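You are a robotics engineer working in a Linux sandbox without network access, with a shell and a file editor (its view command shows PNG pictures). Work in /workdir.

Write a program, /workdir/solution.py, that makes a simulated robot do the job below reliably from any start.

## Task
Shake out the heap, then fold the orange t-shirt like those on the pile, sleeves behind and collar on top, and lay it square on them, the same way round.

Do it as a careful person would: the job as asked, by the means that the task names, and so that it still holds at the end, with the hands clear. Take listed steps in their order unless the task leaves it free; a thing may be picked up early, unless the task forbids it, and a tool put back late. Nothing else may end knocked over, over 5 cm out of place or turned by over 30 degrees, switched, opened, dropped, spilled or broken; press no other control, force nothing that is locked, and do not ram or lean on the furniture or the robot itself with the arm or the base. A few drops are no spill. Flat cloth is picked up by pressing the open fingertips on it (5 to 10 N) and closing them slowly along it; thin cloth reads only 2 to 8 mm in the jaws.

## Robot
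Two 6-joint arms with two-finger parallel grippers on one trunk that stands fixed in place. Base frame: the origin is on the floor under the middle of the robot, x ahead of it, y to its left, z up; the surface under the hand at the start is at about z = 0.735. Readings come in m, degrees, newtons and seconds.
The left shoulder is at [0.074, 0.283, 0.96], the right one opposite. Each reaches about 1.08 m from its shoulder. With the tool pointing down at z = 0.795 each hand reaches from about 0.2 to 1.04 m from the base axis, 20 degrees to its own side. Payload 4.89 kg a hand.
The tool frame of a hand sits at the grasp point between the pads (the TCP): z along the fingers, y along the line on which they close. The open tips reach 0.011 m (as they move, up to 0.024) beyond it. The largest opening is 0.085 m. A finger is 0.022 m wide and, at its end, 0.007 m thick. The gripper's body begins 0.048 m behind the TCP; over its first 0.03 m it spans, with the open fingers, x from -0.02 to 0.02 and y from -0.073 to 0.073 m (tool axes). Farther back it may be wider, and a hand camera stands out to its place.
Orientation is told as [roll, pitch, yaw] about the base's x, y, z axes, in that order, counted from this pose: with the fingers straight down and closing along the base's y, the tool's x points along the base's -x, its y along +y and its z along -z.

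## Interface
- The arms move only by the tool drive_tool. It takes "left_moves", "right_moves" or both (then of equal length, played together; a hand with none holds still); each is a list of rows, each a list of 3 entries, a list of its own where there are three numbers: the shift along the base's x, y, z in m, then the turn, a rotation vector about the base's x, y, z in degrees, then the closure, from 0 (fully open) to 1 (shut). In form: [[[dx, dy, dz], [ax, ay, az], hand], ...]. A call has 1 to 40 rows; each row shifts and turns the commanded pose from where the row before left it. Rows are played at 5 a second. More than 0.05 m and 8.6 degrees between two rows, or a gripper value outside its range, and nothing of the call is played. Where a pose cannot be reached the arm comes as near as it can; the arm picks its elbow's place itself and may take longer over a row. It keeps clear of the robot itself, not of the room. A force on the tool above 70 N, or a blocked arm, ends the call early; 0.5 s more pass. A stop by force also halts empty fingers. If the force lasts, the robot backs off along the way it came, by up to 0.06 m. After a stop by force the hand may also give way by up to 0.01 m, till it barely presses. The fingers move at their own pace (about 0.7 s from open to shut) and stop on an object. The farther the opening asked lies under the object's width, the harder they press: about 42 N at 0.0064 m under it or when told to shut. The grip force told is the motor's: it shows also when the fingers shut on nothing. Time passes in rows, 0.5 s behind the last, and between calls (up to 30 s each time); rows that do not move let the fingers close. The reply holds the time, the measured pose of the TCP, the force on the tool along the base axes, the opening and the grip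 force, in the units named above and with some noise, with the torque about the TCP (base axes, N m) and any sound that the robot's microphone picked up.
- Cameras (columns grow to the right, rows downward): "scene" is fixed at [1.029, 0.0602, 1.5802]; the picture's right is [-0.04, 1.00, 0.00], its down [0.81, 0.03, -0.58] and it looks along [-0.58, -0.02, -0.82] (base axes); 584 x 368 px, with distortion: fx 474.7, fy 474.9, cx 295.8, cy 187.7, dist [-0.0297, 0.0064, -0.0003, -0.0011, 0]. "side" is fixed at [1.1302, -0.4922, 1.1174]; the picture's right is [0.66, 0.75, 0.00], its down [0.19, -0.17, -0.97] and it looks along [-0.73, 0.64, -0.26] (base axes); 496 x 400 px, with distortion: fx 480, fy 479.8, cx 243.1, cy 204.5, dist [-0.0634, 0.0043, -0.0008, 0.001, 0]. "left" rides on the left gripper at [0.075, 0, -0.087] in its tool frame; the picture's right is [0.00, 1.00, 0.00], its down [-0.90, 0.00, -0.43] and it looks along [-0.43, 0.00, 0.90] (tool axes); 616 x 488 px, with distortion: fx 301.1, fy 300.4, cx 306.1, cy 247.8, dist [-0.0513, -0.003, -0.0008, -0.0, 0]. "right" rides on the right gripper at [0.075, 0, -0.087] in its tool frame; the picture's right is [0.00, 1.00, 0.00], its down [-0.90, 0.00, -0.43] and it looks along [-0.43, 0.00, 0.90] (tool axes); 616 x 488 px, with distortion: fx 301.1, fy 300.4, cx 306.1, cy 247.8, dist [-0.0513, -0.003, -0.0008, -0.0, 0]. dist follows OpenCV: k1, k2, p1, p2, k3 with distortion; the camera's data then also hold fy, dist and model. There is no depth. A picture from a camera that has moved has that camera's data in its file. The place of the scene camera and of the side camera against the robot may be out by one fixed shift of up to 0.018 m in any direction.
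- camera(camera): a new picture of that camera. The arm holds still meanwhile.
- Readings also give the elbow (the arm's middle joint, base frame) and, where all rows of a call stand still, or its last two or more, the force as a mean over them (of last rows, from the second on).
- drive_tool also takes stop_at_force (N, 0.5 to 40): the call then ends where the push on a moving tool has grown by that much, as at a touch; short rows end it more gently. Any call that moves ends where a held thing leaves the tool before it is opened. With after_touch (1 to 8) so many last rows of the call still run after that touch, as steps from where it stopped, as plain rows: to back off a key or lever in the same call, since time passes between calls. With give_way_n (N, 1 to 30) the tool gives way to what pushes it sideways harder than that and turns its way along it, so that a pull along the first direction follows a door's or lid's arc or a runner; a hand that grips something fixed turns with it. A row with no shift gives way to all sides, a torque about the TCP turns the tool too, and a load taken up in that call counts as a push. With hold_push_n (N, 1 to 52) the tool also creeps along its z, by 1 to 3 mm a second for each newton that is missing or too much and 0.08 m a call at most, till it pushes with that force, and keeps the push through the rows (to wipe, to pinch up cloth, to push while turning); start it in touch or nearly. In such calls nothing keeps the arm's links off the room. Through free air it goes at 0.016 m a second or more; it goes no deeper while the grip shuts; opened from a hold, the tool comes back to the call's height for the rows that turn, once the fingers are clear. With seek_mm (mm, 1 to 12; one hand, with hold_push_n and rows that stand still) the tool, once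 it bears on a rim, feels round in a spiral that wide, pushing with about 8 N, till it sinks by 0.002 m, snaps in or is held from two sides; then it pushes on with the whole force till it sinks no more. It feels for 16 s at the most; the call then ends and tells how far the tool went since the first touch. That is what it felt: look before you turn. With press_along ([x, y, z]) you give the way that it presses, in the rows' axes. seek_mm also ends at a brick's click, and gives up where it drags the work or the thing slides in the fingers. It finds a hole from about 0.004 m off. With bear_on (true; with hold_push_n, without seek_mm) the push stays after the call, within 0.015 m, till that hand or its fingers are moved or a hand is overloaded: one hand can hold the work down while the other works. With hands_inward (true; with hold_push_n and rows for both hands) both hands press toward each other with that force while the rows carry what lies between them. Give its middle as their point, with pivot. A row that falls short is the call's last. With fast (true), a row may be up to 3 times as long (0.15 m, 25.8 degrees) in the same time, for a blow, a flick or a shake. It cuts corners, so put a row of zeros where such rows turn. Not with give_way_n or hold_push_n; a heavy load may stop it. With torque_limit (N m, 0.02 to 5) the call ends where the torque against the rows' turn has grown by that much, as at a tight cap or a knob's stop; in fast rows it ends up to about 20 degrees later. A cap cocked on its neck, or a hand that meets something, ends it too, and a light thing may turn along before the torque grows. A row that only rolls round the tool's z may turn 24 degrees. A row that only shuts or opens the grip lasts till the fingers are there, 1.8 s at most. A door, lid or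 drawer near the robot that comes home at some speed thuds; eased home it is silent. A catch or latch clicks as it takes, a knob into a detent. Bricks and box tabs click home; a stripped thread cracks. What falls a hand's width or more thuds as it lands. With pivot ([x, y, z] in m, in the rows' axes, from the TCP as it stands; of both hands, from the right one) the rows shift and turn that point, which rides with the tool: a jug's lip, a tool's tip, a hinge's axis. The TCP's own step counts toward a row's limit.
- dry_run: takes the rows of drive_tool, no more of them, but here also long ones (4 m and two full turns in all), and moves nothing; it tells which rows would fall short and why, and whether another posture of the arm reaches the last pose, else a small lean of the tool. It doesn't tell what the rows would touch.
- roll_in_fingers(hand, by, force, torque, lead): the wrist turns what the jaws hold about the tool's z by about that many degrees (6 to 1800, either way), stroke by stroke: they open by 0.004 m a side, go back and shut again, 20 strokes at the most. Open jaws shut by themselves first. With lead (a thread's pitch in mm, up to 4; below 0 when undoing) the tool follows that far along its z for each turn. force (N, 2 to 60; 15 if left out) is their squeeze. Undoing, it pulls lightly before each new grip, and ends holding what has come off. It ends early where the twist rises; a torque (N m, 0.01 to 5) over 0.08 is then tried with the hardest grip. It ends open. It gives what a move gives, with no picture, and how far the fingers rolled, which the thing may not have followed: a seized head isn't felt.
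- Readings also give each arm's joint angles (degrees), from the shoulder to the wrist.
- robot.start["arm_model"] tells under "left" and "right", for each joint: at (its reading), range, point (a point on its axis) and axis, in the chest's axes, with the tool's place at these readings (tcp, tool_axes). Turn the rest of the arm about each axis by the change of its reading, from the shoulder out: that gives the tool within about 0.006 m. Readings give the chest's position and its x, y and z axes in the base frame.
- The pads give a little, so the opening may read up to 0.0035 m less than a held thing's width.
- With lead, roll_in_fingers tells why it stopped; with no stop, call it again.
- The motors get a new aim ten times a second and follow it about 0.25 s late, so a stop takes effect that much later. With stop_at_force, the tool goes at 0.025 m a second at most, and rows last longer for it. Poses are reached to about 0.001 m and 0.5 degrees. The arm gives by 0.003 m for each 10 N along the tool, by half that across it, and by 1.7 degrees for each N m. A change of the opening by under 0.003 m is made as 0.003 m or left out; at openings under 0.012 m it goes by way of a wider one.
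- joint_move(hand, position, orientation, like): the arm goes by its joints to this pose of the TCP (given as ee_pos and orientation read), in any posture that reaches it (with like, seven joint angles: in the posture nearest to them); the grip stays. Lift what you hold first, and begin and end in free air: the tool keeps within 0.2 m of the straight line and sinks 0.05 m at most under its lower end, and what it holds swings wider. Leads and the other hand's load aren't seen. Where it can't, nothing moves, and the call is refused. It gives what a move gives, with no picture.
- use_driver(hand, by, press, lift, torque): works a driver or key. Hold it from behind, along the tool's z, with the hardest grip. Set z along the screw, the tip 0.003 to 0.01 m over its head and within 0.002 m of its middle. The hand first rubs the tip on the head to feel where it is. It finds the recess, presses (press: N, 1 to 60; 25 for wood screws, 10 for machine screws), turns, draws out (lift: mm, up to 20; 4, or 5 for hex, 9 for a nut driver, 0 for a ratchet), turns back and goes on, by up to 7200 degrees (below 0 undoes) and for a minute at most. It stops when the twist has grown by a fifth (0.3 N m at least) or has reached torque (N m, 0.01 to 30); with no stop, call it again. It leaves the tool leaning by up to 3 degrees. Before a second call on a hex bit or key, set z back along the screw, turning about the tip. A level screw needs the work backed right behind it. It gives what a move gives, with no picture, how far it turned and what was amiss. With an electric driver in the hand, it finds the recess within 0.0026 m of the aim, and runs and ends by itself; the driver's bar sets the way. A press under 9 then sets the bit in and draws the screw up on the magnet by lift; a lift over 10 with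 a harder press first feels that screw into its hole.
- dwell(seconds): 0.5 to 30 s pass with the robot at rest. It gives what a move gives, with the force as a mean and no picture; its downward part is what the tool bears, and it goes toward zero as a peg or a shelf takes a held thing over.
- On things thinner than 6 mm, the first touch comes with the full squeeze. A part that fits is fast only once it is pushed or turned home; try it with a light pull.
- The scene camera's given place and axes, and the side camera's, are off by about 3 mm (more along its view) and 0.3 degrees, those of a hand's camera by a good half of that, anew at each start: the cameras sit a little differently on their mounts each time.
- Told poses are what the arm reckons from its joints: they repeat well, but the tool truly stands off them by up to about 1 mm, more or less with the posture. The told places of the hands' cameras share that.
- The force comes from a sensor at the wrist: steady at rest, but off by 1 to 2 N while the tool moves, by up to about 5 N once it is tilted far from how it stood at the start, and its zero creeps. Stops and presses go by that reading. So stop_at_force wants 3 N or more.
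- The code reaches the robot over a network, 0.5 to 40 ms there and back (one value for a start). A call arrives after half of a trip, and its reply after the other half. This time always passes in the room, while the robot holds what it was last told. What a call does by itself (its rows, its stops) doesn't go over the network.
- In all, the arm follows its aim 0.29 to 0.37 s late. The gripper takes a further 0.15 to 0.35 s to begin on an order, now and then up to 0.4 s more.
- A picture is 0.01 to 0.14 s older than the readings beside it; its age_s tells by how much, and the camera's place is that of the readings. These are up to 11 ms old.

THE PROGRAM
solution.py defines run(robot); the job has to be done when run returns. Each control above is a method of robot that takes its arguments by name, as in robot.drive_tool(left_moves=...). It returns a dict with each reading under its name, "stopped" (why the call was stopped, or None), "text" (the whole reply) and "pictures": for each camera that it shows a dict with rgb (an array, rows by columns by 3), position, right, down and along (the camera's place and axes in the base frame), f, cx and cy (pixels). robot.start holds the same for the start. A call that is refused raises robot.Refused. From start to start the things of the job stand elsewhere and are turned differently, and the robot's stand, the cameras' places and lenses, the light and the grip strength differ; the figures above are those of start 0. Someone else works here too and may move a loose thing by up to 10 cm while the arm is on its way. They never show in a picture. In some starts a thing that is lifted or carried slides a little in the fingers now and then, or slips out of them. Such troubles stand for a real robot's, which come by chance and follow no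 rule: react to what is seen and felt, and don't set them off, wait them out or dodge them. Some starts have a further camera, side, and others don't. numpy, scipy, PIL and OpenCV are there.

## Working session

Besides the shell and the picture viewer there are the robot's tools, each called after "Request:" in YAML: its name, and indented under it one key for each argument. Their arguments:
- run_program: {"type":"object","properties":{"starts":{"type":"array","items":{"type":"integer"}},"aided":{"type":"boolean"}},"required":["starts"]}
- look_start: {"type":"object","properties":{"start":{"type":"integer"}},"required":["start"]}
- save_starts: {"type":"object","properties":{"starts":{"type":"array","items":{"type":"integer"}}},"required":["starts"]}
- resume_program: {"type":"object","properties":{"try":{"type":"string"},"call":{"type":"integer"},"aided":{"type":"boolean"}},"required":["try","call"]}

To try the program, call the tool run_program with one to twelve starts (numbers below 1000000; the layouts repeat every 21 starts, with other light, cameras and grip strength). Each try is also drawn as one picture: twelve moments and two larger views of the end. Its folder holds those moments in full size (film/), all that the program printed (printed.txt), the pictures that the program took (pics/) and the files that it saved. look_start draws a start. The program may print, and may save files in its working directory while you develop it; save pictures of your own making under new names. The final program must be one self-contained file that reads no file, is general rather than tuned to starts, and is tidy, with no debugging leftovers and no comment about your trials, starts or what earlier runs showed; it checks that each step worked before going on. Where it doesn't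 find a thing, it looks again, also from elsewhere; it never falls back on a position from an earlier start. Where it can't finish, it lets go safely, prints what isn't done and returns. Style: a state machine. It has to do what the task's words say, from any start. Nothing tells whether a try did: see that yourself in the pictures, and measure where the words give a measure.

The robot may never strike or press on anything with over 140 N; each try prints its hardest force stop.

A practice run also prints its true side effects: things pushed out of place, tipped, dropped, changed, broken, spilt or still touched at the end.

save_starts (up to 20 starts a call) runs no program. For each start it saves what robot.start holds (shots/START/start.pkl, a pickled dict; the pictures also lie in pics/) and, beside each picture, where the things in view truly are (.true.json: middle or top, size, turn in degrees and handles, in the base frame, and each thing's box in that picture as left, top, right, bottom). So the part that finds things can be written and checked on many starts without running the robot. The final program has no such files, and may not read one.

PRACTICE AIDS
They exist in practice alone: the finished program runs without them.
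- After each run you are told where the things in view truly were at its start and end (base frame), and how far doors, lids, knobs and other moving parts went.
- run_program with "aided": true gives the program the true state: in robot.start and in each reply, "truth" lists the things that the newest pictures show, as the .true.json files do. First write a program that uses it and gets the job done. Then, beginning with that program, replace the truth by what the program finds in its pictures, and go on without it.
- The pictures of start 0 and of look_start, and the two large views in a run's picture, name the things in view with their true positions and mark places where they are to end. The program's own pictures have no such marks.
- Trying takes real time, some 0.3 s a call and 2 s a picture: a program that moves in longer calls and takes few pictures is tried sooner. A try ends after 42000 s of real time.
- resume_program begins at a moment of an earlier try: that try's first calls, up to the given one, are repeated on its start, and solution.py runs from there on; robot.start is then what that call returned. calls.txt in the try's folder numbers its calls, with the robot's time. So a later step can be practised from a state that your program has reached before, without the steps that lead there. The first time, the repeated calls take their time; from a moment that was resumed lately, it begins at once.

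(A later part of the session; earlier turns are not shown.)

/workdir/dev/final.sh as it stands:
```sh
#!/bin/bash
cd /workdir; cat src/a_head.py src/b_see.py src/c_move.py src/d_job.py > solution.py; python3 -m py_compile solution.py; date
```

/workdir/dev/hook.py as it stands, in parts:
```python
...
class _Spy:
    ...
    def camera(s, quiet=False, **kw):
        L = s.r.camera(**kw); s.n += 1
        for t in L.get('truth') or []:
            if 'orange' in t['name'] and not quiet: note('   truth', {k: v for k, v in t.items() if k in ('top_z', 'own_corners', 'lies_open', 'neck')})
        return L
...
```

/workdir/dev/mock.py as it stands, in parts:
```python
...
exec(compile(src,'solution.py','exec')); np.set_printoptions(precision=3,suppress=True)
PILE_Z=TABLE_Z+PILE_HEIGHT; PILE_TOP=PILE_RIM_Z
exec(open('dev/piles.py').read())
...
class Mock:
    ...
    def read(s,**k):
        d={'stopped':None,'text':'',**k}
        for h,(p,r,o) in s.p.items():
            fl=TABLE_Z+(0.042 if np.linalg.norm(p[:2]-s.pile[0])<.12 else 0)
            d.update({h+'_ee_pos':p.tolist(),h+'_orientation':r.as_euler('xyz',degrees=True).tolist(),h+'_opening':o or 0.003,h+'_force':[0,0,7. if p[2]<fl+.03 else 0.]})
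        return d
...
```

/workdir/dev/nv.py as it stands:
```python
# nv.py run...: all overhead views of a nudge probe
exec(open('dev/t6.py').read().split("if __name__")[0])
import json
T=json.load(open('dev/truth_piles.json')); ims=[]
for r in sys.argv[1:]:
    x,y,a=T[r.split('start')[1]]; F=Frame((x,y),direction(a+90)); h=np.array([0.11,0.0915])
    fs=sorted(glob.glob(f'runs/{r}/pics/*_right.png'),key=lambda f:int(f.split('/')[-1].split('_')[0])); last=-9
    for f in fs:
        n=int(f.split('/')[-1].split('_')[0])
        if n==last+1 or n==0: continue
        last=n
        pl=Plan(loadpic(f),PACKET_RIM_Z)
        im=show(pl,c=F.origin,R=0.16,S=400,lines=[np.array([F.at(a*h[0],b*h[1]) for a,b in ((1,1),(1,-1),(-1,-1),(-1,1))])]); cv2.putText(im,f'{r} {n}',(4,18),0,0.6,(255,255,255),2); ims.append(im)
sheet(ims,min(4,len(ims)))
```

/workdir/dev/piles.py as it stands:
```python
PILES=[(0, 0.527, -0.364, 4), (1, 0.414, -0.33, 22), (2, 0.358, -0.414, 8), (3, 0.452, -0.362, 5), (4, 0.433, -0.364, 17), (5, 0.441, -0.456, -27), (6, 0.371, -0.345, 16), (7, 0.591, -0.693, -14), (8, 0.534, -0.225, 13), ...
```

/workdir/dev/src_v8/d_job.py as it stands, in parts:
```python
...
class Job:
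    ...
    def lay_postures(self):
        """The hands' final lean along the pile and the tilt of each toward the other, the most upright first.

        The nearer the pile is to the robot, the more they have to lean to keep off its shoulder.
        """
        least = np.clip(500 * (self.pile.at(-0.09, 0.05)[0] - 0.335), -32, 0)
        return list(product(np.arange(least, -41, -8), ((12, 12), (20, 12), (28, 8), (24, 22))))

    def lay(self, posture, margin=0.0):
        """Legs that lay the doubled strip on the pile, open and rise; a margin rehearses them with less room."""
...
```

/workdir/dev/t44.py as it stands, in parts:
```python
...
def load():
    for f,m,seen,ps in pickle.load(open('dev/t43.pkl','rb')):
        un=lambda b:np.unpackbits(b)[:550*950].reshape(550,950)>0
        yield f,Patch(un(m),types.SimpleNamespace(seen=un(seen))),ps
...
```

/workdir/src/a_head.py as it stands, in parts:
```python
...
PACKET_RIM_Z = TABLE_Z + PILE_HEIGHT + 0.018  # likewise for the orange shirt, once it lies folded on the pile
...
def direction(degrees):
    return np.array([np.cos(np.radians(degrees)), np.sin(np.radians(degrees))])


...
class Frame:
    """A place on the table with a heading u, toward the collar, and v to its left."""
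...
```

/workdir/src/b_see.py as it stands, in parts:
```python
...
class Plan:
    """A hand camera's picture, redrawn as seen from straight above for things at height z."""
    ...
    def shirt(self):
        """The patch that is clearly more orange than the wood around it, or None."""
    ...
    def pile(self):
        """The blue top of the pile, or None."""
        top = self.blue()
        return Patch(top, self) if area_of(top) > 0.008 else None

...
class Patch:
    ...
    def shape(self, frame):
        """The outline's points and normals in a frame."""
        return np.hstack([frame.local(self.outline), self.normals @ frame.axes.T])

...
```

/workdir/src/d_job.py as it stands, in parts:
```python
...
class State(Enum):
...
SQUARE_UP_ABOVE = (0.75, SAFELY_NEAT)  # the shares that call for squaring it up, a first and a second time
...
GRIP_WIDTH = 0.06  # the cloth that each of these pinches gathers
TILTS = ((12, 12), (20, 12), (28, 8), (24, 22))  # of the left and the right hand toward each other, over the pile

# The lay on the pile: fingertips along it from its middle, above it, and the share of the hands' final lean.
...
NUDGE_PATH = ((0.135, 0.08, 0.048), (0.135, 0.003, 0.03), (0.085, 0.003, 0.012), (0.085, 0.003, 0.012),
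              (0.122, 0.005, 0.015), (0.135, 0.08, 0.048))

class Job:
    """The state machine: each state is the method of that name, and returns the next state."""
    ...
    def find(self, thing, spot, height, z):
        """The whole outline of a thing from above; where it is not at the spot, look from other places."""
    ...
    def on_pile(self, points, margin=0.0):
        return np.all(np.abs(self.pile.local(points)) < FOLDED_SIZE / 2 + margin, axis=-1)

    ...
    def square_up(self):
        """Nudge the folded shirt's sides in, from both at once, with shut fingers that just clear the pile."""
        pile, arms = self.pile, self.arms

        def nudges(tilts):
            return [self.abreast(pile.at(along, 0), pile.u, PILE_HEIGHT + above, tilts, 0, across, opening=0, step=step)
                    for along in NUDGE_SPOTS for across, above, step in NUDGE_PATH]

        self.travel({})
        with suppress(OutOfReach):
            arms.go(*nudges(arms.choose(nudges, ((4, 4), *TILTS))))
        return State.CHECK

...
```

```bash
cd /workdir && sed -i 's/^NUDGE_PATH = .*/NUDGE_PATH = ((0.128, 0.08, 0.048), (0.128, 0.003, 0.03), (0.085, 0.003, 0.012), (0.085, 0.003, 0.012),/; s/(0.122, 0.005, 0.015), (0.135, 0.08, 0.048))/(0.12, 0.005, 0.015), (0.128, 0.08, 0.048))/' src/d_job.py && dev/final.sh && python3 dev/t61.py "((12,4),(20,4),(28,4),(12,-2),(20,-6),(20,12))"
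```

```text
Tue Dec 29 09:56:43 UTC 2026
0 [0.527, -0.364, -86] 0.35 [((12, 4), 0, 0), ((20, 4), 0, 0), ((28, 4), 0, 0), ((12, -2), 0, 0), ((20, -6), 0, 0), ((20, 12), 0, 0)]
1 [0.414, -0.33, -68] 0.386 [((12, 4), 0, 0), ((20, 4), 0, 0), ((28, 4), 0, 0), ((12, -2), 0, 0), ((20, -6), 0, 0), ((20, 12), 0, 0)]
2 [0.358, -0.414, -82] 0.3 [((12, 4), 0, 0), ((20, 4), 0, 0), ((28, 4), 0, 0), ((12, -2), 0, 0), ((20, -6), 0, 0), ((20, 12), 0, 0)]
3 [0.452, -0.362, -85] 0.304 [((12, 4), 0, 0), ((20, 4), 0, 0), ((28, 4), 0, 0), ((12, -2), 0, 0), ((20, -6), 0, 0), ((20, 12), 0, 28)]
4 [0.433, -0.364, -73] 0.398 [((12, 4), 0, 0), ((20, 4), 0, 0), ((28, 4), 0, 0), ((12, -2), 0, 0), ((20, -6), 0, 0), ((20, 12), 0, 0)]
5 [0.441, -0.456, -117] 0.256 [((12, 4), 0, 10), ((20, 4), 0, 4), ((28, 4), 0, 4), ((12, -2), 0, 10), ((20, -6), 0, 4), ((20, 12), 0, 21)]
6 [0.371, -0.345, -74] 0.364 [((12, 4), 0, 0), ((20, 4), 0, 0), ((28, 4), 0, 0), ((12, -2), 0, 0), ((20, -6), 0, 0), ((20, 12), 0, 0)]
7 [0.591, -0.693, -104] 0.266 [((12, 4), 0, 0), ((20, 4), 0, 0), ((28, 4), 0, 0), ((12, -2), 0, 0), ((20, -6), 0, 0), ((20, 12), 0, 0)]
8 [0.534, -0.224, -77] 0.386 [((12, 4), 0, 0), ((20, 4), 0, 0), ((28, 4), 0, 0), ((12, -2), 0, 0), ((20, -6), 0, 0), ((20, 12), 0, 0)]
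9 [0.527, -0.263, -101] 0.398 [((12, 4), 0, 0), ((20, 4), 0, 0), ((28, 4), 0, 0), ((12, -2), 0, 0), ((20, -6), 0, 0), ((20, 12), 0, 0)]
10 [0.616, -0.439, -84] 0.324 [((12, 4), 0, 18), ((20, 4), 0, 6), ((28, 4), 0, 0), ((12, -2), 0, 18), ((20, -6), 0, 6), ((20, 12), 0, 6)]
11 [0.409, -0.495, -66] 0.264 [((12, 4), 0, 0), ((20, 4), 0, 0), ((28, 4), 0, 0), ((12, -2), 0, 0), ((20, -6), 0, 0), ((20, 12), 0, 0)]
12 [0.439, -0.522, -65] 0.336 [((12, 4), 0, 0), ((20, 4), 0, 0), ((28, 4), 0, 0), ((12, -2), 0, 0), ((20, -6), 0, 0), ((20, 12), 0, 0)]
13 [0.418, -0.387, -66] 0.374 [((12, 4), 0, 0), ((20, 4), 0, 0), ((28, 4), 0, 0), ((12, -2), 0, 0), ((20, -6), 0, 0), ((20, 12), 0, 0)]
14 [0.411, -0.433, -122] 0.282 [((12, 4), 0, 4), ((20, 4), 0, 0), ((28, 4), 0, 0), ((12, -2), 0, 4), ((20, -6), 0, 0), ((20, 12), 0, 0)]
15 [0.509, -0.371, -101] 0.384 [((12, 4), 0, 0), ((20, 4), 0, 0), ((28, 4), 0, 0), ((12, -2), 0, 0), ((20, -6), 0, 0), ((20, 12), 0, 0)]
16 [0.383, -0.368, -57] 0.29 [((12, 4), 0, 0), ((20, 4), 0, 0), ((28, 4), 0, 0), ((12, -2), 0, 0), ((20, -6), 0, 0), ((20, 12), 0, 0)]
17 [0.346, -0.361, -94] 0.302 [((12, 4), 0, 0), ((20, 4), 0, 0), ((28, 4), 0, 0), ((12, -2), 0, 0), ((20, -6), 0, 0), ((20, 12), 0, 0)]
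18 [0.488, -0.445, -81] 0.266 [((12, 4), 0, 31), ((20, 4), 0, 30), ((28, 4), 0, 28), ((12, -2), 0, 0), ((20, -6), 0, 0), ((20, 12), 'right')]
19 [0.451, -0.432, -83] 0.278 [((12, 4), 0, 0), ((20, 4), 0, 0), ((28, 4), 0, 0), ((12, -2), 0, 0), ((20, -6), 0, 0), ((20, 12), 0, 34)]
20 [0.515, -0.377, -89] 0.334 [((12, 4), 0, 0), ((20, 4), 0, 0), ((28, 4), 0, 0), ((12, -2), 0, 0), ((20, -6), 0, 0), ((20, 12), 0, 0)]
```

```bash
cd /workdir && python3 - <<'E'
p='src/d_job.py'; s=open(p).read()
def rep(a,b,n=1):
    global s
    assert s.count(a)==n,(a,s.count(a)); s=s.replace(a,b)
rep('''TILTS = ((12, 12), (20, 12), (28, 8), (24, 22))  # of the left and the right hand toward each other, over the pile
''','')
rep("TILTS))\n\n    def lay","((12, 12), (20, 12), (28, 8), (24, 22))))\n\n    def lay")
rep("((4, 4), *TILTS)","((10, 0), (20, 0), (28, 4), (20, 12))")
open(p,'w').write(s)
E
dev/final.sh; python3 dev/t61.py "((10,0),(20,0),(28,4))" | awk '{print $1,$5,$6,$7,$8,$9,$10,$11,$12,$13}' | tr '\n' ';'; diff solution.py dev/final_049.py
cat > dev/x6.py <<'E'


def run(robot):
    global faults
    plain = faults

    def faults(shirt, pile):
        found, sh, out = plain(shirt, pile), shirt.shape(pile), []
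        for sg in (1, -1):
            side = sh[sh[:, 3] * sg > 0.7, 1] * sg
            out.append((round(np.median(side) * 1000), round(np.percentile(side, 98) * 1000)))
        tops = [t.get("top_z") for t in robot.camera(camera="right").get("truth") or [] if "orange" in str(t)]
        print(np.round(np.ptp(sh[:, :2], axis=0) * 1000), out, np.round(list(found.values()), 2), tops)
        return found

    job = Job(robot)
    job.pile = Frame(POSE[:2], direction(POSE[2] + 90))
    job.hem_x, job.lane_y, job.shakes, job.arms.wall_y = 0.36, 0.0, 1, WALL
    job.take_back = lambda: State.END
    job.run(State.CHECK)
E
cat > dev/nd2.sh <<'E'
#!/bin/bash
cd /workdir; { cat src/a_head.py src/b_see.py src/c_move.py src/d_job.py dev/x6.py; python3 -c "
import json;print('POSE =',json.load(open('dev/truth_piles.json'))['$1']);print('WALL =',json.load(open('dev/walls.json'))[str($1%21)])"; echo "$2"; } > solution.py; python3 -m py_compile solution.py; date
E
chmod +x dev/nd2.sh; dev/nd2.sh 12605
```

```text
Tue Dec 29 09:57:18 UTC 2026
0 0.35 [((10, 0), 0, 0), ((20, 0), 0, 0),;1 0.386 [((10, 0), 0, 0), ((20, 0), 0, 0),;2 0.3 [((10, 0), 0, 0), ((20, 0), 0, 0),;3 0.304 [((10, 0), 0, 0), ((20, 0), 0, 0),;4 0.398 [((10, 0), 0, 0), ((20, 0), 0, 0),;5 0.256 [((10, 0), 0, 10), ((20, 0), 0, 4),;6 0.364 [((10, 0), 0, 0), ((20, 0), 0, 0),;7 0.266 [((10, 0), 0, 0), ((20, 0), 0, 0),;8 0.386 [((10, 0), 0, 0), ((20, 0), 0, 0),;9 0.398 [((10, 0), 0, 0), ((20, 0), 0, 0),;10 0.324 [((10, 0), 0, 22), ((20, 0), 0, 6),;11 0.264 [((10, 0), 0, 0), ((20, 0), 0, 0),;12 0.336 [((10, 0), 0, 0), ((20, 0), 0, 0),;13 0.374 [((10, 0), 0, 0), ((20, 0), 0, 0),;14 0.282 [((10, 0), 0, 4), ((20, 0), 0, 0),;15 0.384 [((10, 0), 0, 0), ((20, 0), 0, 0),;16 0.29 [((10, 0), 0, 0), ((20, 0), 0, 0),;17 0.302 [((10, 0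), 0, 0), ((20, 0), 0, 0),;18 0.266 [((10, 0), 0, 0), ((20, 0), 0, 0),;19 0.278 [((10, 0), 0, 0), ((20, 0), 0, 0),;20 0.334 [((10, 0), 0, 0), ((20, 0), 0, 0),;5c5
< against the pile and squared up; if it is still not neat, it is taken back and folded again.
---
> against the pile, and is taken back and folded again if it is not neat.
353d352
<     lines = np.minimum([np.median(side) for side in sides], FOLDED_SIZE[[0, 1, 1]] / 2)
357c356
<             "cloth sticking out": max([np.percentile(side, 98) for side in sides] - lines) / 0.015,
---
>             "cloth sticking out": max(np.percentile(side, 98) - np.median(side) for side in sides) / 0.015,
596,597d594
<     CHECK = auto()
<     SQUARE_UP = auto()
598a596
>     CHECK = auto()
608d605
< SQUARE_UP_ABOVE = (0.75, SAFELY_NEAT)  # the shares that call for squaring it up, a first and a second time
638,642d634
< # The nudges that square the shoulders: places along the pile; then fingertips across it, above it, and the longest row.
< NUDGE_SPOTS = (0.075, 0.045)
< NUDGE_PATH = ((0.128, 0.08, 0.048), (0.128, 0.003, 0.03), (0.085, 0.003, 0.012), (0.085, 0.003, 0.012),
<               (0.12, 0.005, 0.015), (0.128, 0.08, 0.048))
< 
886,887c878,879
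<     def abreast(self, spot, u, height, tilts, lean=0, across=GRIP_SPAN / 2 + 0.003, **leg):
<         """A hand on either side of a spot, by default keeping the doubled strip taut; they lean alike along `u`."""
---
>     def doubled(self, spot, u, height, tilts, lean=0, step=0.048):
>         """Both hands on the fold of the doubled strip, keeping it taut; they lean alike, and only along the strip."""
891c883
<             place = spot + across * out
---
>             place = spot + (GRIP_SPAN / 2 + 0.003) * out
898c890
<                     for hand, (place, turn) in holds.items()}, **leg)
---
>                     for hand, (place, turn) in holds.items()}, step=step)
911,912c903,904
<         legs = [self.abreast(self.pile.at(along - LEAN_SHIFT * lean - share * margin, 0), self.pile.u,
<                              PILE_HEIGHT + height, np.array(tilts) - 100 * margin, share * lean, step=0.03)
---
>         legs = [self.doubled(self.pile.at(along - LEAN_SHIFT * lean - share * margin, 0), self.pile.u,
>                              PILE_HEIGHT + height, np.array(tilts) - 100 * margin, share * lean, 0.03)
987c979
<         return State.RETURN_PILE if self.pile_home and state not in (State.LOCATE_PILE, State.CHECK) else state
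---
>         return State.RETURN_PILE if self.pile_home and state is not State.LOCATE_PILE else state
1089c1081
<             return [self.abreast(middle + 0.01 * fit.u, fit.u, 0.1, tilts), self.abreast(middle, fit.u, 0.29, tilts)]
---
>             return [self.doubled(middle + 0.01 * fit.u, fit.u, 0.1, tilts), self.doubled(middle, fit.u, 0.29, tilts)]
1129,1159d1120
<     def check(self):
<         """Measure the folded shirt against the pile under it."""
<         self.shirt = self.find(Plan.shirt, self.pile.origin, 0.5, PACKET_RIM_Z)
<         if not self.shirt.whole:
<             raise Trouble("the shirt on the pile is not all in view")
<         worst, share = max(faults(self.shirt, self.pile).items(), key=lambda fault: fault[1])
<         squarings = self.visits[State.SQUARE_UP]
<         if squarings < len(SQUARE_UP_ABOVE) and SQUARE_UP_ABOVE[squarings] < share < 2:
<             return State.SQUARE_UP
<         if self.pile_home:
<             return State.RETURN_PILE
<         tries_to_spare = TRIES[State.TAKE_BACK] - self.visits[State.TAKE_BACK] > 1
<         if share > (SAFELY_NEAT if tries_to_spare else 1):
<             print(f"The folded shirt is not neat enough, going by {worst}.")
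<             return State.TAKE_BACK
<         self.remaining = None
<         return State.FINISH
< 
<     def square_up(self):
<         """Nudge the folded shirt's sides in, from both at once, with shut fingers that just clear the pile."""
<         pile, arms = self.pile, self.arms
< 
<         def nudges(tilts):
<             return [self.abreast(pile.at(along, 0), pile.u, PILE_HEIGHT + above, tilts, 0, across, opening=0, step=step)
<                     for along in NUDGE_SPOTS for across, above, step in NUDGE_PATH]
< 
<         self.travel({})
<         with suppress(OutOfReach):
<             arms.go(*nudges(arms.choose(nudges, ((10, 0), (20, 0), (28, 4), (20, 12)))))
<         return State.CHECK
< 
1171a1133,1145
> 
>     def check(self):
>         """Measure the folded shirt against the pile under it."""
>         self.shirt = self.find(Plan.shirt, self.pile.origin, 0.5, PACKET_RIM_Z)
>         if not self.shirt.whole:
>             raise Trouble("the shirt on the pile is not all in view")
>         worst, share = max(faults(self.shirt, self.pile).items(), key=lambda fault: fault[1])
>         tries_to_spare = TRIES[State.TAKE_BACK] - self.visits[State.TAKE_BACK] > 1
>         if share > (SAFELY_NEAT if tries_to_spare else 1):
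>             print(f"The folded shirt is not neat enough, going by {worst}.")
>             return State.TAKE_BACK
>         self.remaining = None
>         return State.FINISH
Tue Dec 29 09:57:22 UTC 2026
```

Request:
resume_program:
  try: "049_start12605"
  call: 87
  aided: true

```text
start 12605: the program ran to its end; ended at 163 s after 15 calls; force stops 0; side effects: none; picture: runs/056_start12605/film.png
truly, at the start (base frame, m): orange t-shirt middle [0.621, -0.002, 0.767], its own corners (two of the hem, then the upper outer ends) [[0.599, 0.074, 0.736], [0.623, 0.005, 0.736], [0.535, -0.072, 0.736], [0.684, 0.068, 0.736]], the middle of its top edge [0.617, -0.089, 0.74], 21% lying open; folded blue t-shirt middle [0.441, -0.456, 0.766], turned -117.0 degrees; folded grey t-shirt middle [0.438, -0.456, 0.745], turned -118.0 degrees
truly, at the end (base frame, m): orange t-shirt middle [0.437, -0.45, 0.79], its own corners (two of the hem, then the upper outer ends) [[0.54, -0.463, 0.787], [0.502, -0.552, 0.785], [0.469, -0.478, 0.803], [0.488, -0.48, 0.782]], the middle of its top edge [0.527, -0.507, 0.778], 27% lying open; folded blue t-shirt middle [0.441, -0.456, 0.766], turned -117.0 degrees; folded grey t-shirt middle [0.438, -0.456, 0.745], turned -118.0 degrees
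[225. 208.] [(89, 108), (86, 99)] [1.08 0.   1.26 0.97 0.35] [0.812]
[225. 188.] [(88, 95), (85, 91)] [0.29 0.   0.46 0.63 0.31] [0.813]
The shirt lies folded on the pile.
```

```bash
cd /workdir && dev/nd2.sh 12614
```

```text
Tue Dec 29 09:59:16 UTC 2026
```

Request:
resume_program:
  try: "049_start12614"
  call: 88
  aided: true

```text
start 12614: the program ran to its end; ended at 175 s after 22 calls; force stops 0; side effects: none; picture: runs/057_start12614/film.png
truly, at the start (base frame, m): orange t-shirt middle [0.587, 0.037, 0.767], its own corners (two of the hem, then the upper outer ends) [[0.593, 0.116, 0.736], [0.591, 0.043, 0.736], [0.482, 0.001, 0.736], [0.671, 0.08, 0.736]], the middle of its top edge [0.553, -0.043, 0.74], 21% lying open; folded blue t-shirt middle [0.411, -0.433, 0.766], turned -122.0 degrees; folded grey t-shirt middle [0.407, -0.433, 0.745], turned -124.0 degrees
truly, at the end (base frame, m): orange t-shirt middle [0.407, -0.426, 0.788], its own corners (two of the hem, then the upper outer ends) [[0.522, -0.424, 0.781], [0.419, -0.548, 0.747], [0.457, -0.43, 0.781], [0.437, -0.458, 0.79]], the middle of its top edge [0.513, -0.466, 0.778], 29% lying open; folded blue t-shirt middle [0.415, -0.42, 0.766], turned -119.0 degrees; folded grey t-shirt middle [0.412, -0.42, 0.745], turned -120.0 degrees
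[233. 210.] [(81, 95), (104, 114)] [1.15 0.   1.27 0.94 0.9 ] [0.81]
[235. 196.] [(91, 97), (93, 99)] [0.67 0.   0.39 0.78 0.9 ] [0.812]
[235. 192.] [(90, 95), (93, 97)] [0.67 0.   0.31 0.74 0.92] [0.812]
The folded shirt is not neat enough, going by its front being off the middle.
Not done: shaking the shirt out, folding it and laying it on the pile.
```

```bash
cd /workdir && dev/nd2.sh 12613
```

```text
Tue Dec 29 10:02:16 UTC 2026
```

Request:
resume_program:
  try: "049_start12613"
  call: 88
  aided: true

```text
start 12613: the program ran to its end; ended at 161 s after 15 calls; force stops 0; side effects: none; picture: runs/058_start12613/film.png
truly, at the start (base frame, m): orange t-shirt middle [0.535, -0.016, 0.767], its own corners (two of the hem, then the upper outer ends) [[0.551, 0.062, 0.736], [0.54, -0.011, 0.736], [0.427, -0.039, 0.736], [0.624, 0.018, 0.736]], the middle of its top edge [0.492, -0.092, 0.74], 21% lying open; folded blue t-shirt middle [0.418, -0.387, 0.766], turned -66.0 degrees; folded grey t-shirt middle [0.421, -0.393, 0.745], turned -67.0 degrees
truly, at the end (base frame, m): orange t-shirt middle [0.411, -0.397, 0.791], its own corners (two of the hem, then the upper outer ends) [[0.462, -0.318, 0.778], [0.535, -0.42, 0.783], [0.434, -0.357, 0.786], [0.404, -0.334, 0.785]], the middle of its top edge [0.516, -0.358, 0.78], 27% lying open; folded blue t-shirt middle [0.418, -0.387, 0.766], turned -66.0 degrees; folded grey t-shirt middle [0.421, -0.393, 0.745], turned -67.0 degrees
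[227. 208.] [(88, 96), (96, 110)] [1.06 0.   1.02 0.93 0.07] [0.815]
[228. 185.] [(87, 92), (89, 93)] [0.42 0.5  0.4  0.69 0.2 ] [0.819]
The shirt lies folded on the pile.
```

```bash
cd /workdir; python3 dev/nv.py 056_start12605 057_start12614 058_start12613
```

```text
(no output)
```

View /workdir/dev/o.png

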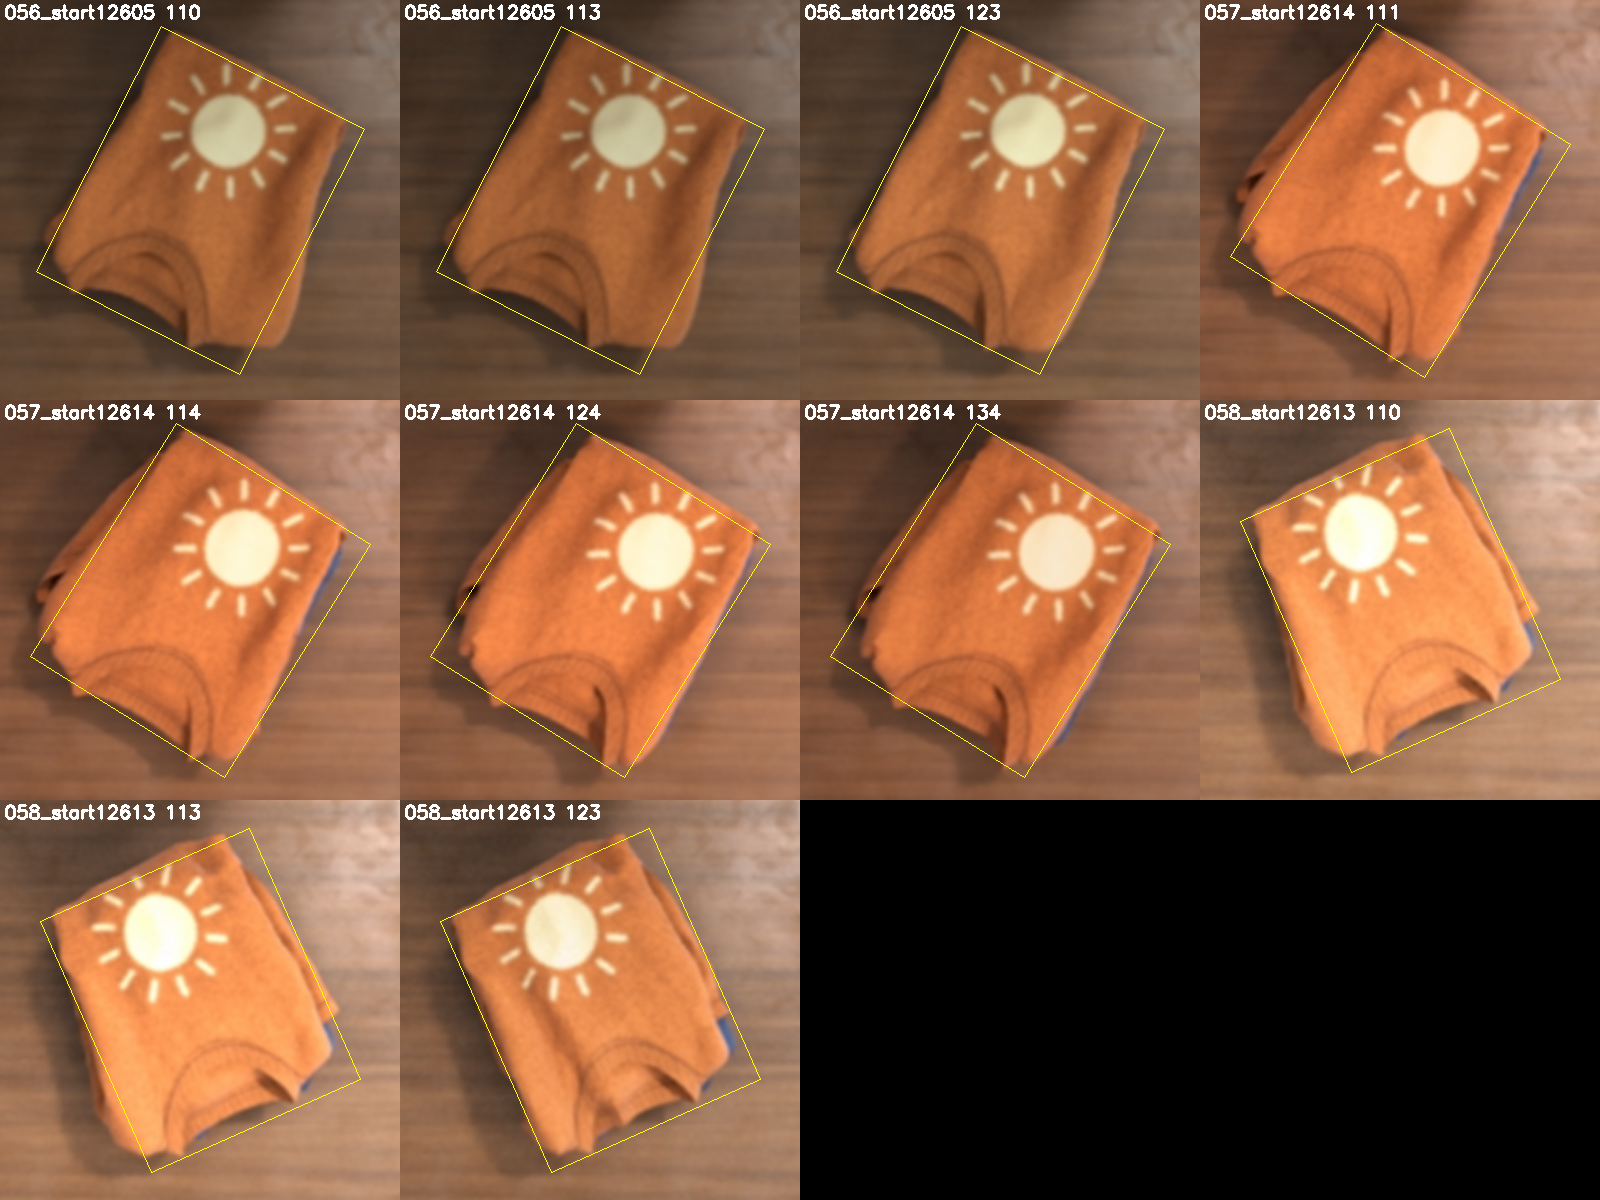

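```bash
cd /workdir && python3 - <<'E'
p='src/d_job.py'; s=open(p).read()
def rep(a,b,n=1):
    global s
    assert s.count(a)==n,(a,s.count(a)); s=s.replace(a,b)
rep('''        if squarings < len(SQUARE_UP_ABOVE) and SQUARE_UP_ABOVE[squarings] < share < 2:
''','''        hangs_down = not self.on_pile(self.shirt.outline, 0.018).all()
        if squarings < len(SQUARE_UP_ABOVE) and SQUARE_UP_ABOVE[squarings] < share < 2 and not hangs_down:
''')
rep('''        """Nudge the folded shirt's sides in, from both at once, with shut fingers that just clear the pile."""
''','''        """Nudge the folded shirt's sides in, from both at once, with shut fingers that just clear the pile.

        Should the print shift as well, the pile is taken to have slid along with it.
        """
''')
rep('''(28, 4), (20, 12)))))
        return State.CHECK''','''(28, 4), (20, 12)))))
        print_spot = self.find(Plan.shirt, pile.origin, 0.5, PACKET_RIM_Z).print_spot()
        if print_spot is not None:
            self.pile = Frame(pile.origin + print_spot - self.shirt.print_spot(), pile.u)
        return State.CHECK''')
s=s.replace("(0.085, 0.003, 0.012)","(0.088, 0.003, 0.012)")
open(p,'w').write(s)
E
sed -i 's/^    job.run(State.CHECK)/    job.run(State.CHECK)\n    if PAT_AFTER:\n        job.pat()\n        faults(job.find(Plan.shirt, job.pile.origin, 0.5, PACKET_RIM_Z), job.pile)/' dev/x6.py; dev/nd2.sh 12613 "PAT_AFTER=True"
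```

```text
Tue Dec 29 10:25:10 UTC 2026
```

Request:
resume_program:
  try: "049_start12613"
  call: 88
  aided: true

```text
start 12613: the program ran to its end; ended at 183 s after 28 calls; force stops 0; side effects: none; picture: runs/059_start12613/film.png
truly, at the start (base frame, m): orange t-shirt middle [0.535, -0.016, 0.767], its own corners (two of the hem, then the upper outer ends) [[0.551, 0.062, 0.736], [0.54, -0.011, 0.736], [0.427, -0.039, 0.736], [0.624, 0.018, 0.736]], the middle of its top edge [0.492, -0.092, 0.74], 21% lying open; folded blue t-shirt middle [0.418, -0.387, 0.766], turned -66.0 degrees; folded grey t-shirt middle [0.421, -0.393, 0.745], turned -67.0 degrees
truly, at the end (base frame, m): orange t-shirt middle [0.411, -0.398, 0.79], its own corners (two of the hem, then the upper outer ends) [[0.462, -0.319, 0.778], [0.538, -0.429, 0.781], [0.434, -0.356, 0.785], [0.404, -0.334, 0.785]], the middle of its top edge [0.516, -0.358, 0.778], 28% lying open; folded blue t-shirt middle [0.418, -0.387, 0.766], turned -66.0 degrees; folded grey t-shirt middle [0.421, -0.393, 0.745], turned -67.0 degrees
[227. 209.] [(88, 97), (96, 110)] [1.08 0.   1.02 0.96 0.08] [0.815]
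[228. 192.] [(87, 93), (94, 98)] [0.45 0.   0.39 0.73 0.16] [0.818]
The shirt lies folded on the pile.
[229. 194.] [(87, 93), (94, 100)] [0.51 0.   0.41 0.72 0.18] [0.817]
```

```bash
cd /workdir && dev/nd2.sh 12605 "PAT_AFTER=True"
```

```text
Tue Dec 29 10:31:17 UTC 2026
```

Request:
resume_program:
  try: "049_start12605"
  call: 87
  aided: true

```text
start 12605: the program ran to its end; ended at 185 s after 28 calls; force stops 0; side effects: none; picture: runs/060_start12605/film.png
truly, at the start (base frame, m): orange t-shirt middle [0.621, -0.002, 0.767], its own corners (two of the hem, then the upper outer ends) [[0.599, 0.074, 0.736], [0.623, 0.005, 0.736], [0.535, -0.072, 0.736], [0.684, 0.068, 0.736]], the middle of its top edge [0.617, -0.089, 0.74], 21% lying open; folded blue t-shirt middle [0.441, -0.456, 0.766], turned -117.0 degrees; folded grey t-shirt middle [0.438, -0.456, 0.745], turned -118.0 degrees
truly, at the end (base frame, m): orange t-shirt middle [0.437, -0.45, 0.789], its own corners (two of the hem, then the upper outer ends) [[0.54, -0.463, 0.787], [0.502, -0.554, 0.784], [0.468, -0.478, 0.802], [0.487, -0.48, 0.782]], the middle of its top edge [0.527, -0.507, 0.778], 27% lying open; folded blue t-shirt middle [0.441, -0.456, 0.766], turned -117.0 degrees; folded grey t-shirt middle [0.438, -0.456, 0.745], turned -118.0 degrees
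[225. 208.] [(90, 108), (86, 99)] [1.11 0.   1.2  0.99 0.35] [0.812]
[225. 189.] [(89, 96), (86, 91)] [0.32 0.   0.47 0.63 0.32] [0.812]
The shirt lies folded on the pile.
[225. 192.] [(90, 98), (86, 92)] [0.43 0.   0.54 0.66 0.31] [0.812]
```

```bash
cd /workdir; python3 dev/nv.py 059_start12613 060_start12605
```

```text
(no output)
```

View /workdir/dev/o.png

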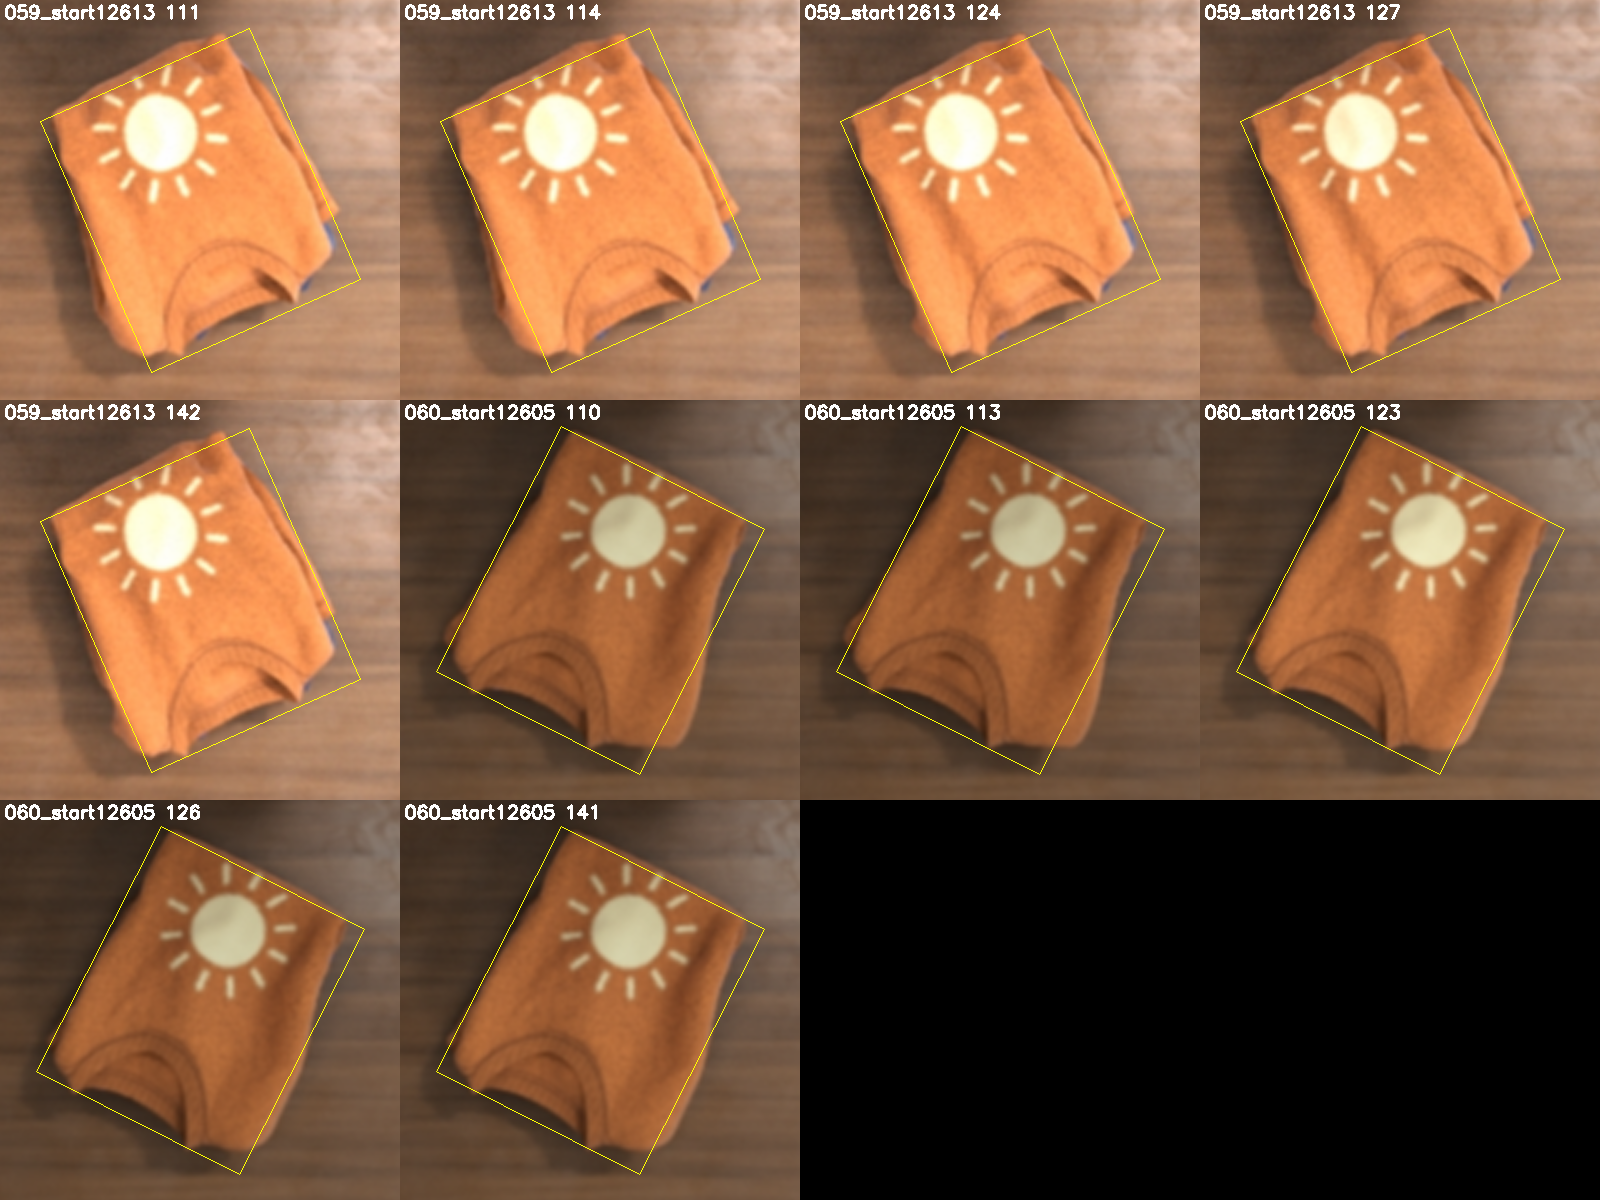

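```bash
cd /workdir && dev/final.sh && awk 'length>120 {print FNR": "length}' solution.py; sed 's/^PILE_Z=TABLE_Z+PILE_HEIGHT; PILE_TOP=PILE_RIM_Z$/&; SQUARE_UP_ABOVE=(0.1,0.1)/; s/wrap(.slide_pile.,slid)/&; wrap("square_up",lambda r:None)/' dev/mock.py > dev/mock2.py; python3 dev/mock2.py 2>&1 | cut -c1-170 | sort | uniq -c | sort -rn | head -24; cp solution.py dev/final_061.py; rm -rf dev/src_v9; cp -r src dev/src_v9; grep -n "def check" -A42 solution.py
```

```text
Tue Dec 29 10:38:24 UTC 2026
     20 The shirt lies folded on the pile.
      1 9 140 53 shake_out spread fold_right fold_left stack square_up square_up
      1 8 141 53 shake_out spread fold_right fold_left stack square_up square_up
      1 7 193 72 shake_out pull_nearer shake_out spread fold_right fold_left stack slide_pile stack square_up square_up slide_pile
      1 6 138 53 shake_out spread fold_right fold_left stack square_up square_up
      1 5 143 55 shake_out spread fold_right fold_left stack square_up square_up
      1 4 140 55 shake_out spread fold_right fold_left stack square_up square_up
      1 3 140 55 shake_out spread fold_right fold_left stack square_up square_up
      1 2 142 55 shake_out spread fold_right fold_left stack square_up square_up
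      1 19 142 55 shake_out spread fold_right fold_left stack square_up square_up
      1 18 142 55 shake_out spread fold_right fold_left stack square_up square_up
      1 17 141 55 shake_out spread fold_right fold_left stack square_up square_up
      1 16 141 55 shake_out spread fold_right fold_left stack square_up square_up
      1 15 141 55 shake_out spread fold_right fold_left stack square_up square_up
      1 14 142 55 shake_out spread fold_right fold_left stack square_up square_up
      1 13 141 55 shake_out spread fold_right fold_left stack square_up square_up
      1 12 146 55 shake_out spread fold_right fold_left stack square_up square_up
      1 11 144 55 shake_out spread fold_right fold_left stack square_up square_up
      1 10 123 52 shake_out spread fold_right fold_left stack square_up square_up
      1 1 140 55 shake_out spread fold_right fold_left stack square_up square_up
      1 0 141 55 shake_out spread fold_right fold_left stack square_up square_up
552:    def check_hold(self):
553-        for p in self.holding:
554-            if not self.has_cloth(p.hand):
555-                raise Trouble(f"the {p.hand} hand holds no cloth")
556-
557-    def view(self, hand, z):
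558-        picture = self.robot.camera(camera=hand)["pictures"][hand]
559-        return Plan(picture, z, self.opening[hand])
560-
561-    def take(self, pinches):
562-        """From just above the cloth: press the open fingertips on it and close them along it."""
563-        hands = [p.hand for p in pinches]
564-        rest = {hand: self.reading[hand + "_force"][2] for hand in hands}
565-        self.go(over(pinches, 0.012), replace(over(pinches, 0.0), rows=2))
566-        for _ in range(5):
567-            push = {hand: self.reading[hand + "_force"][2] - rest[hand] for hand in hands}
568-            if all(5 < force < 10.5 for force in push.values()):
569-                break
570-            self.go(Leg({hand: self.shifted([hand], [0, 0, (push[hand] - 8) / 3200])[hand] for hand in hands}))
571-        wide = pinches[0].opening
572-        self.holding = pinches
573-        self.go(*(Leg(self.shifted(hands, [0, 0, finger_reach(opening) - finger_reach(wide)]), opening)
574-                  for opening in (np.linspace(wide, 0, 4)[1:] if wide > 0.045 else [0.0])), Leg())
575-
576-    def release(self, away=(0, 0), opening=0.024):
577-        """Open a little and rise off the cloth, drawing `away` from it."""
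578-        hands, self.holding = [p.hand for p in self.holding], []
579-        self.go(Leg(self.shifted(hands, 0), opening=opening, rows=2), Leg(self.shifted(hands, [*away, 0.05])))
580-
581-
582-# ---------------------------------------------------------------- the job
583-
584-class State(Enum):
585-    SURVEY = auto()
586-    INSPECT = auto()
587-    SHAKE_OUT = auto()
588-    PULL_NEARER = auto()
589-    SPREAD = auto()
590-    FOLD_RIGHT = auto()
591-    FOLD_LEFT = auto()
592-    LOCATE_PILE = auto()
593-    FETCH_PILE = auto()
594-    STACK = auto()
--
1129:    def check(self):
1130-        """Measure the folded shirt against the pile under it."""
1131-        self.shirt = self.find(Plan.shirt, self.pile.origin, 0.5, PACKET_RIM_Z)
1132-        if not self.shirt.whole:
1133-            raise Trouble("the shirt on the pile is not all in view")
1134-        worst, share = max(faults(self.shirt, self.pile).items(), key=lambda fault: fault[1])
1135-        squarings = self.visits[State.SQUARE_UP]
1136-        hangs_down = not self.on_pile(self.shirt.outline, 0.018).all()
1137-        if squarings < len(SQUARE_UP_ABOVE) and SQUARE_UP_ABOVE[squarings] < share < 2 and not hangs_down:
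1138-            return State.SQUARE_UP
1139-        if self.pile_home:
1140-            return State.RETURN_PILE
1141-        tries_to_spare = TRIES[State.TAKE_BACK] - self.visits[State.TAKE_BACK] > 1
1142-        if share > (SAFELY_NEAT if tries_to_spare else 1):
1143-            print(f"The folded shirt is not neat enough, going by {worst}.")
1144-            return State.TAKE_BACK
1145-        self.remaining = None
1146-        return State.FINISH
1147-
1148-    def square_up(self):
1149-        """Nudge the folded shirt's sides in, from both at once, with shut fingers that just clear the pile.
1150-
1151-        Should the print shift as well, the pile is taken to have slid along with it.
1152-        """
1153-        pile, arms = self.pile, self.arms
1154-
1155-        def nudges(tilts):
1156-            return [self.abreast(pile.at(along, 0), pile.u, PILE_HEIGHT + above, tilts, 0, across, opening=0, step=step)
1157-                    for along in NUDGE_SPOTS for across, above, step in NUDGE_PATH]
1158-
1159-        self.travel({})
1160-        with suppress(OutOfReach):
1161-            arms.go(*nudges(arms.choose(nudges, ((10, 0), (20, 0), (28, 4), (20, 12)))))
1162-        print_spot = self.find(Plan.shirt, pile.origin, 0.5, PACKET_RIM_Z).print_spot()
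1163-        if print_spot is not None:
1164-            self.pile = Frame(pile.origin + print_spot - self.shirt.print_spot(), pile.u)
1165-        return State.CHECK
1166-
1167-    def return_pile(self):
1168-        """Slide the pile back to where it stood, and follow it by the outline of what lies on top."""
1169-        home, loaded = self.pile_home, self.shirt_on_pile()
1170-        thing, z = (Plan.shirt, PACKET_RIM_Z) if loaded else (Plan.pile, PILE_RIM_Z)
1171-        top = self.find(thing, self.pile.origin, 0.5, z).shape(self.pile)
```

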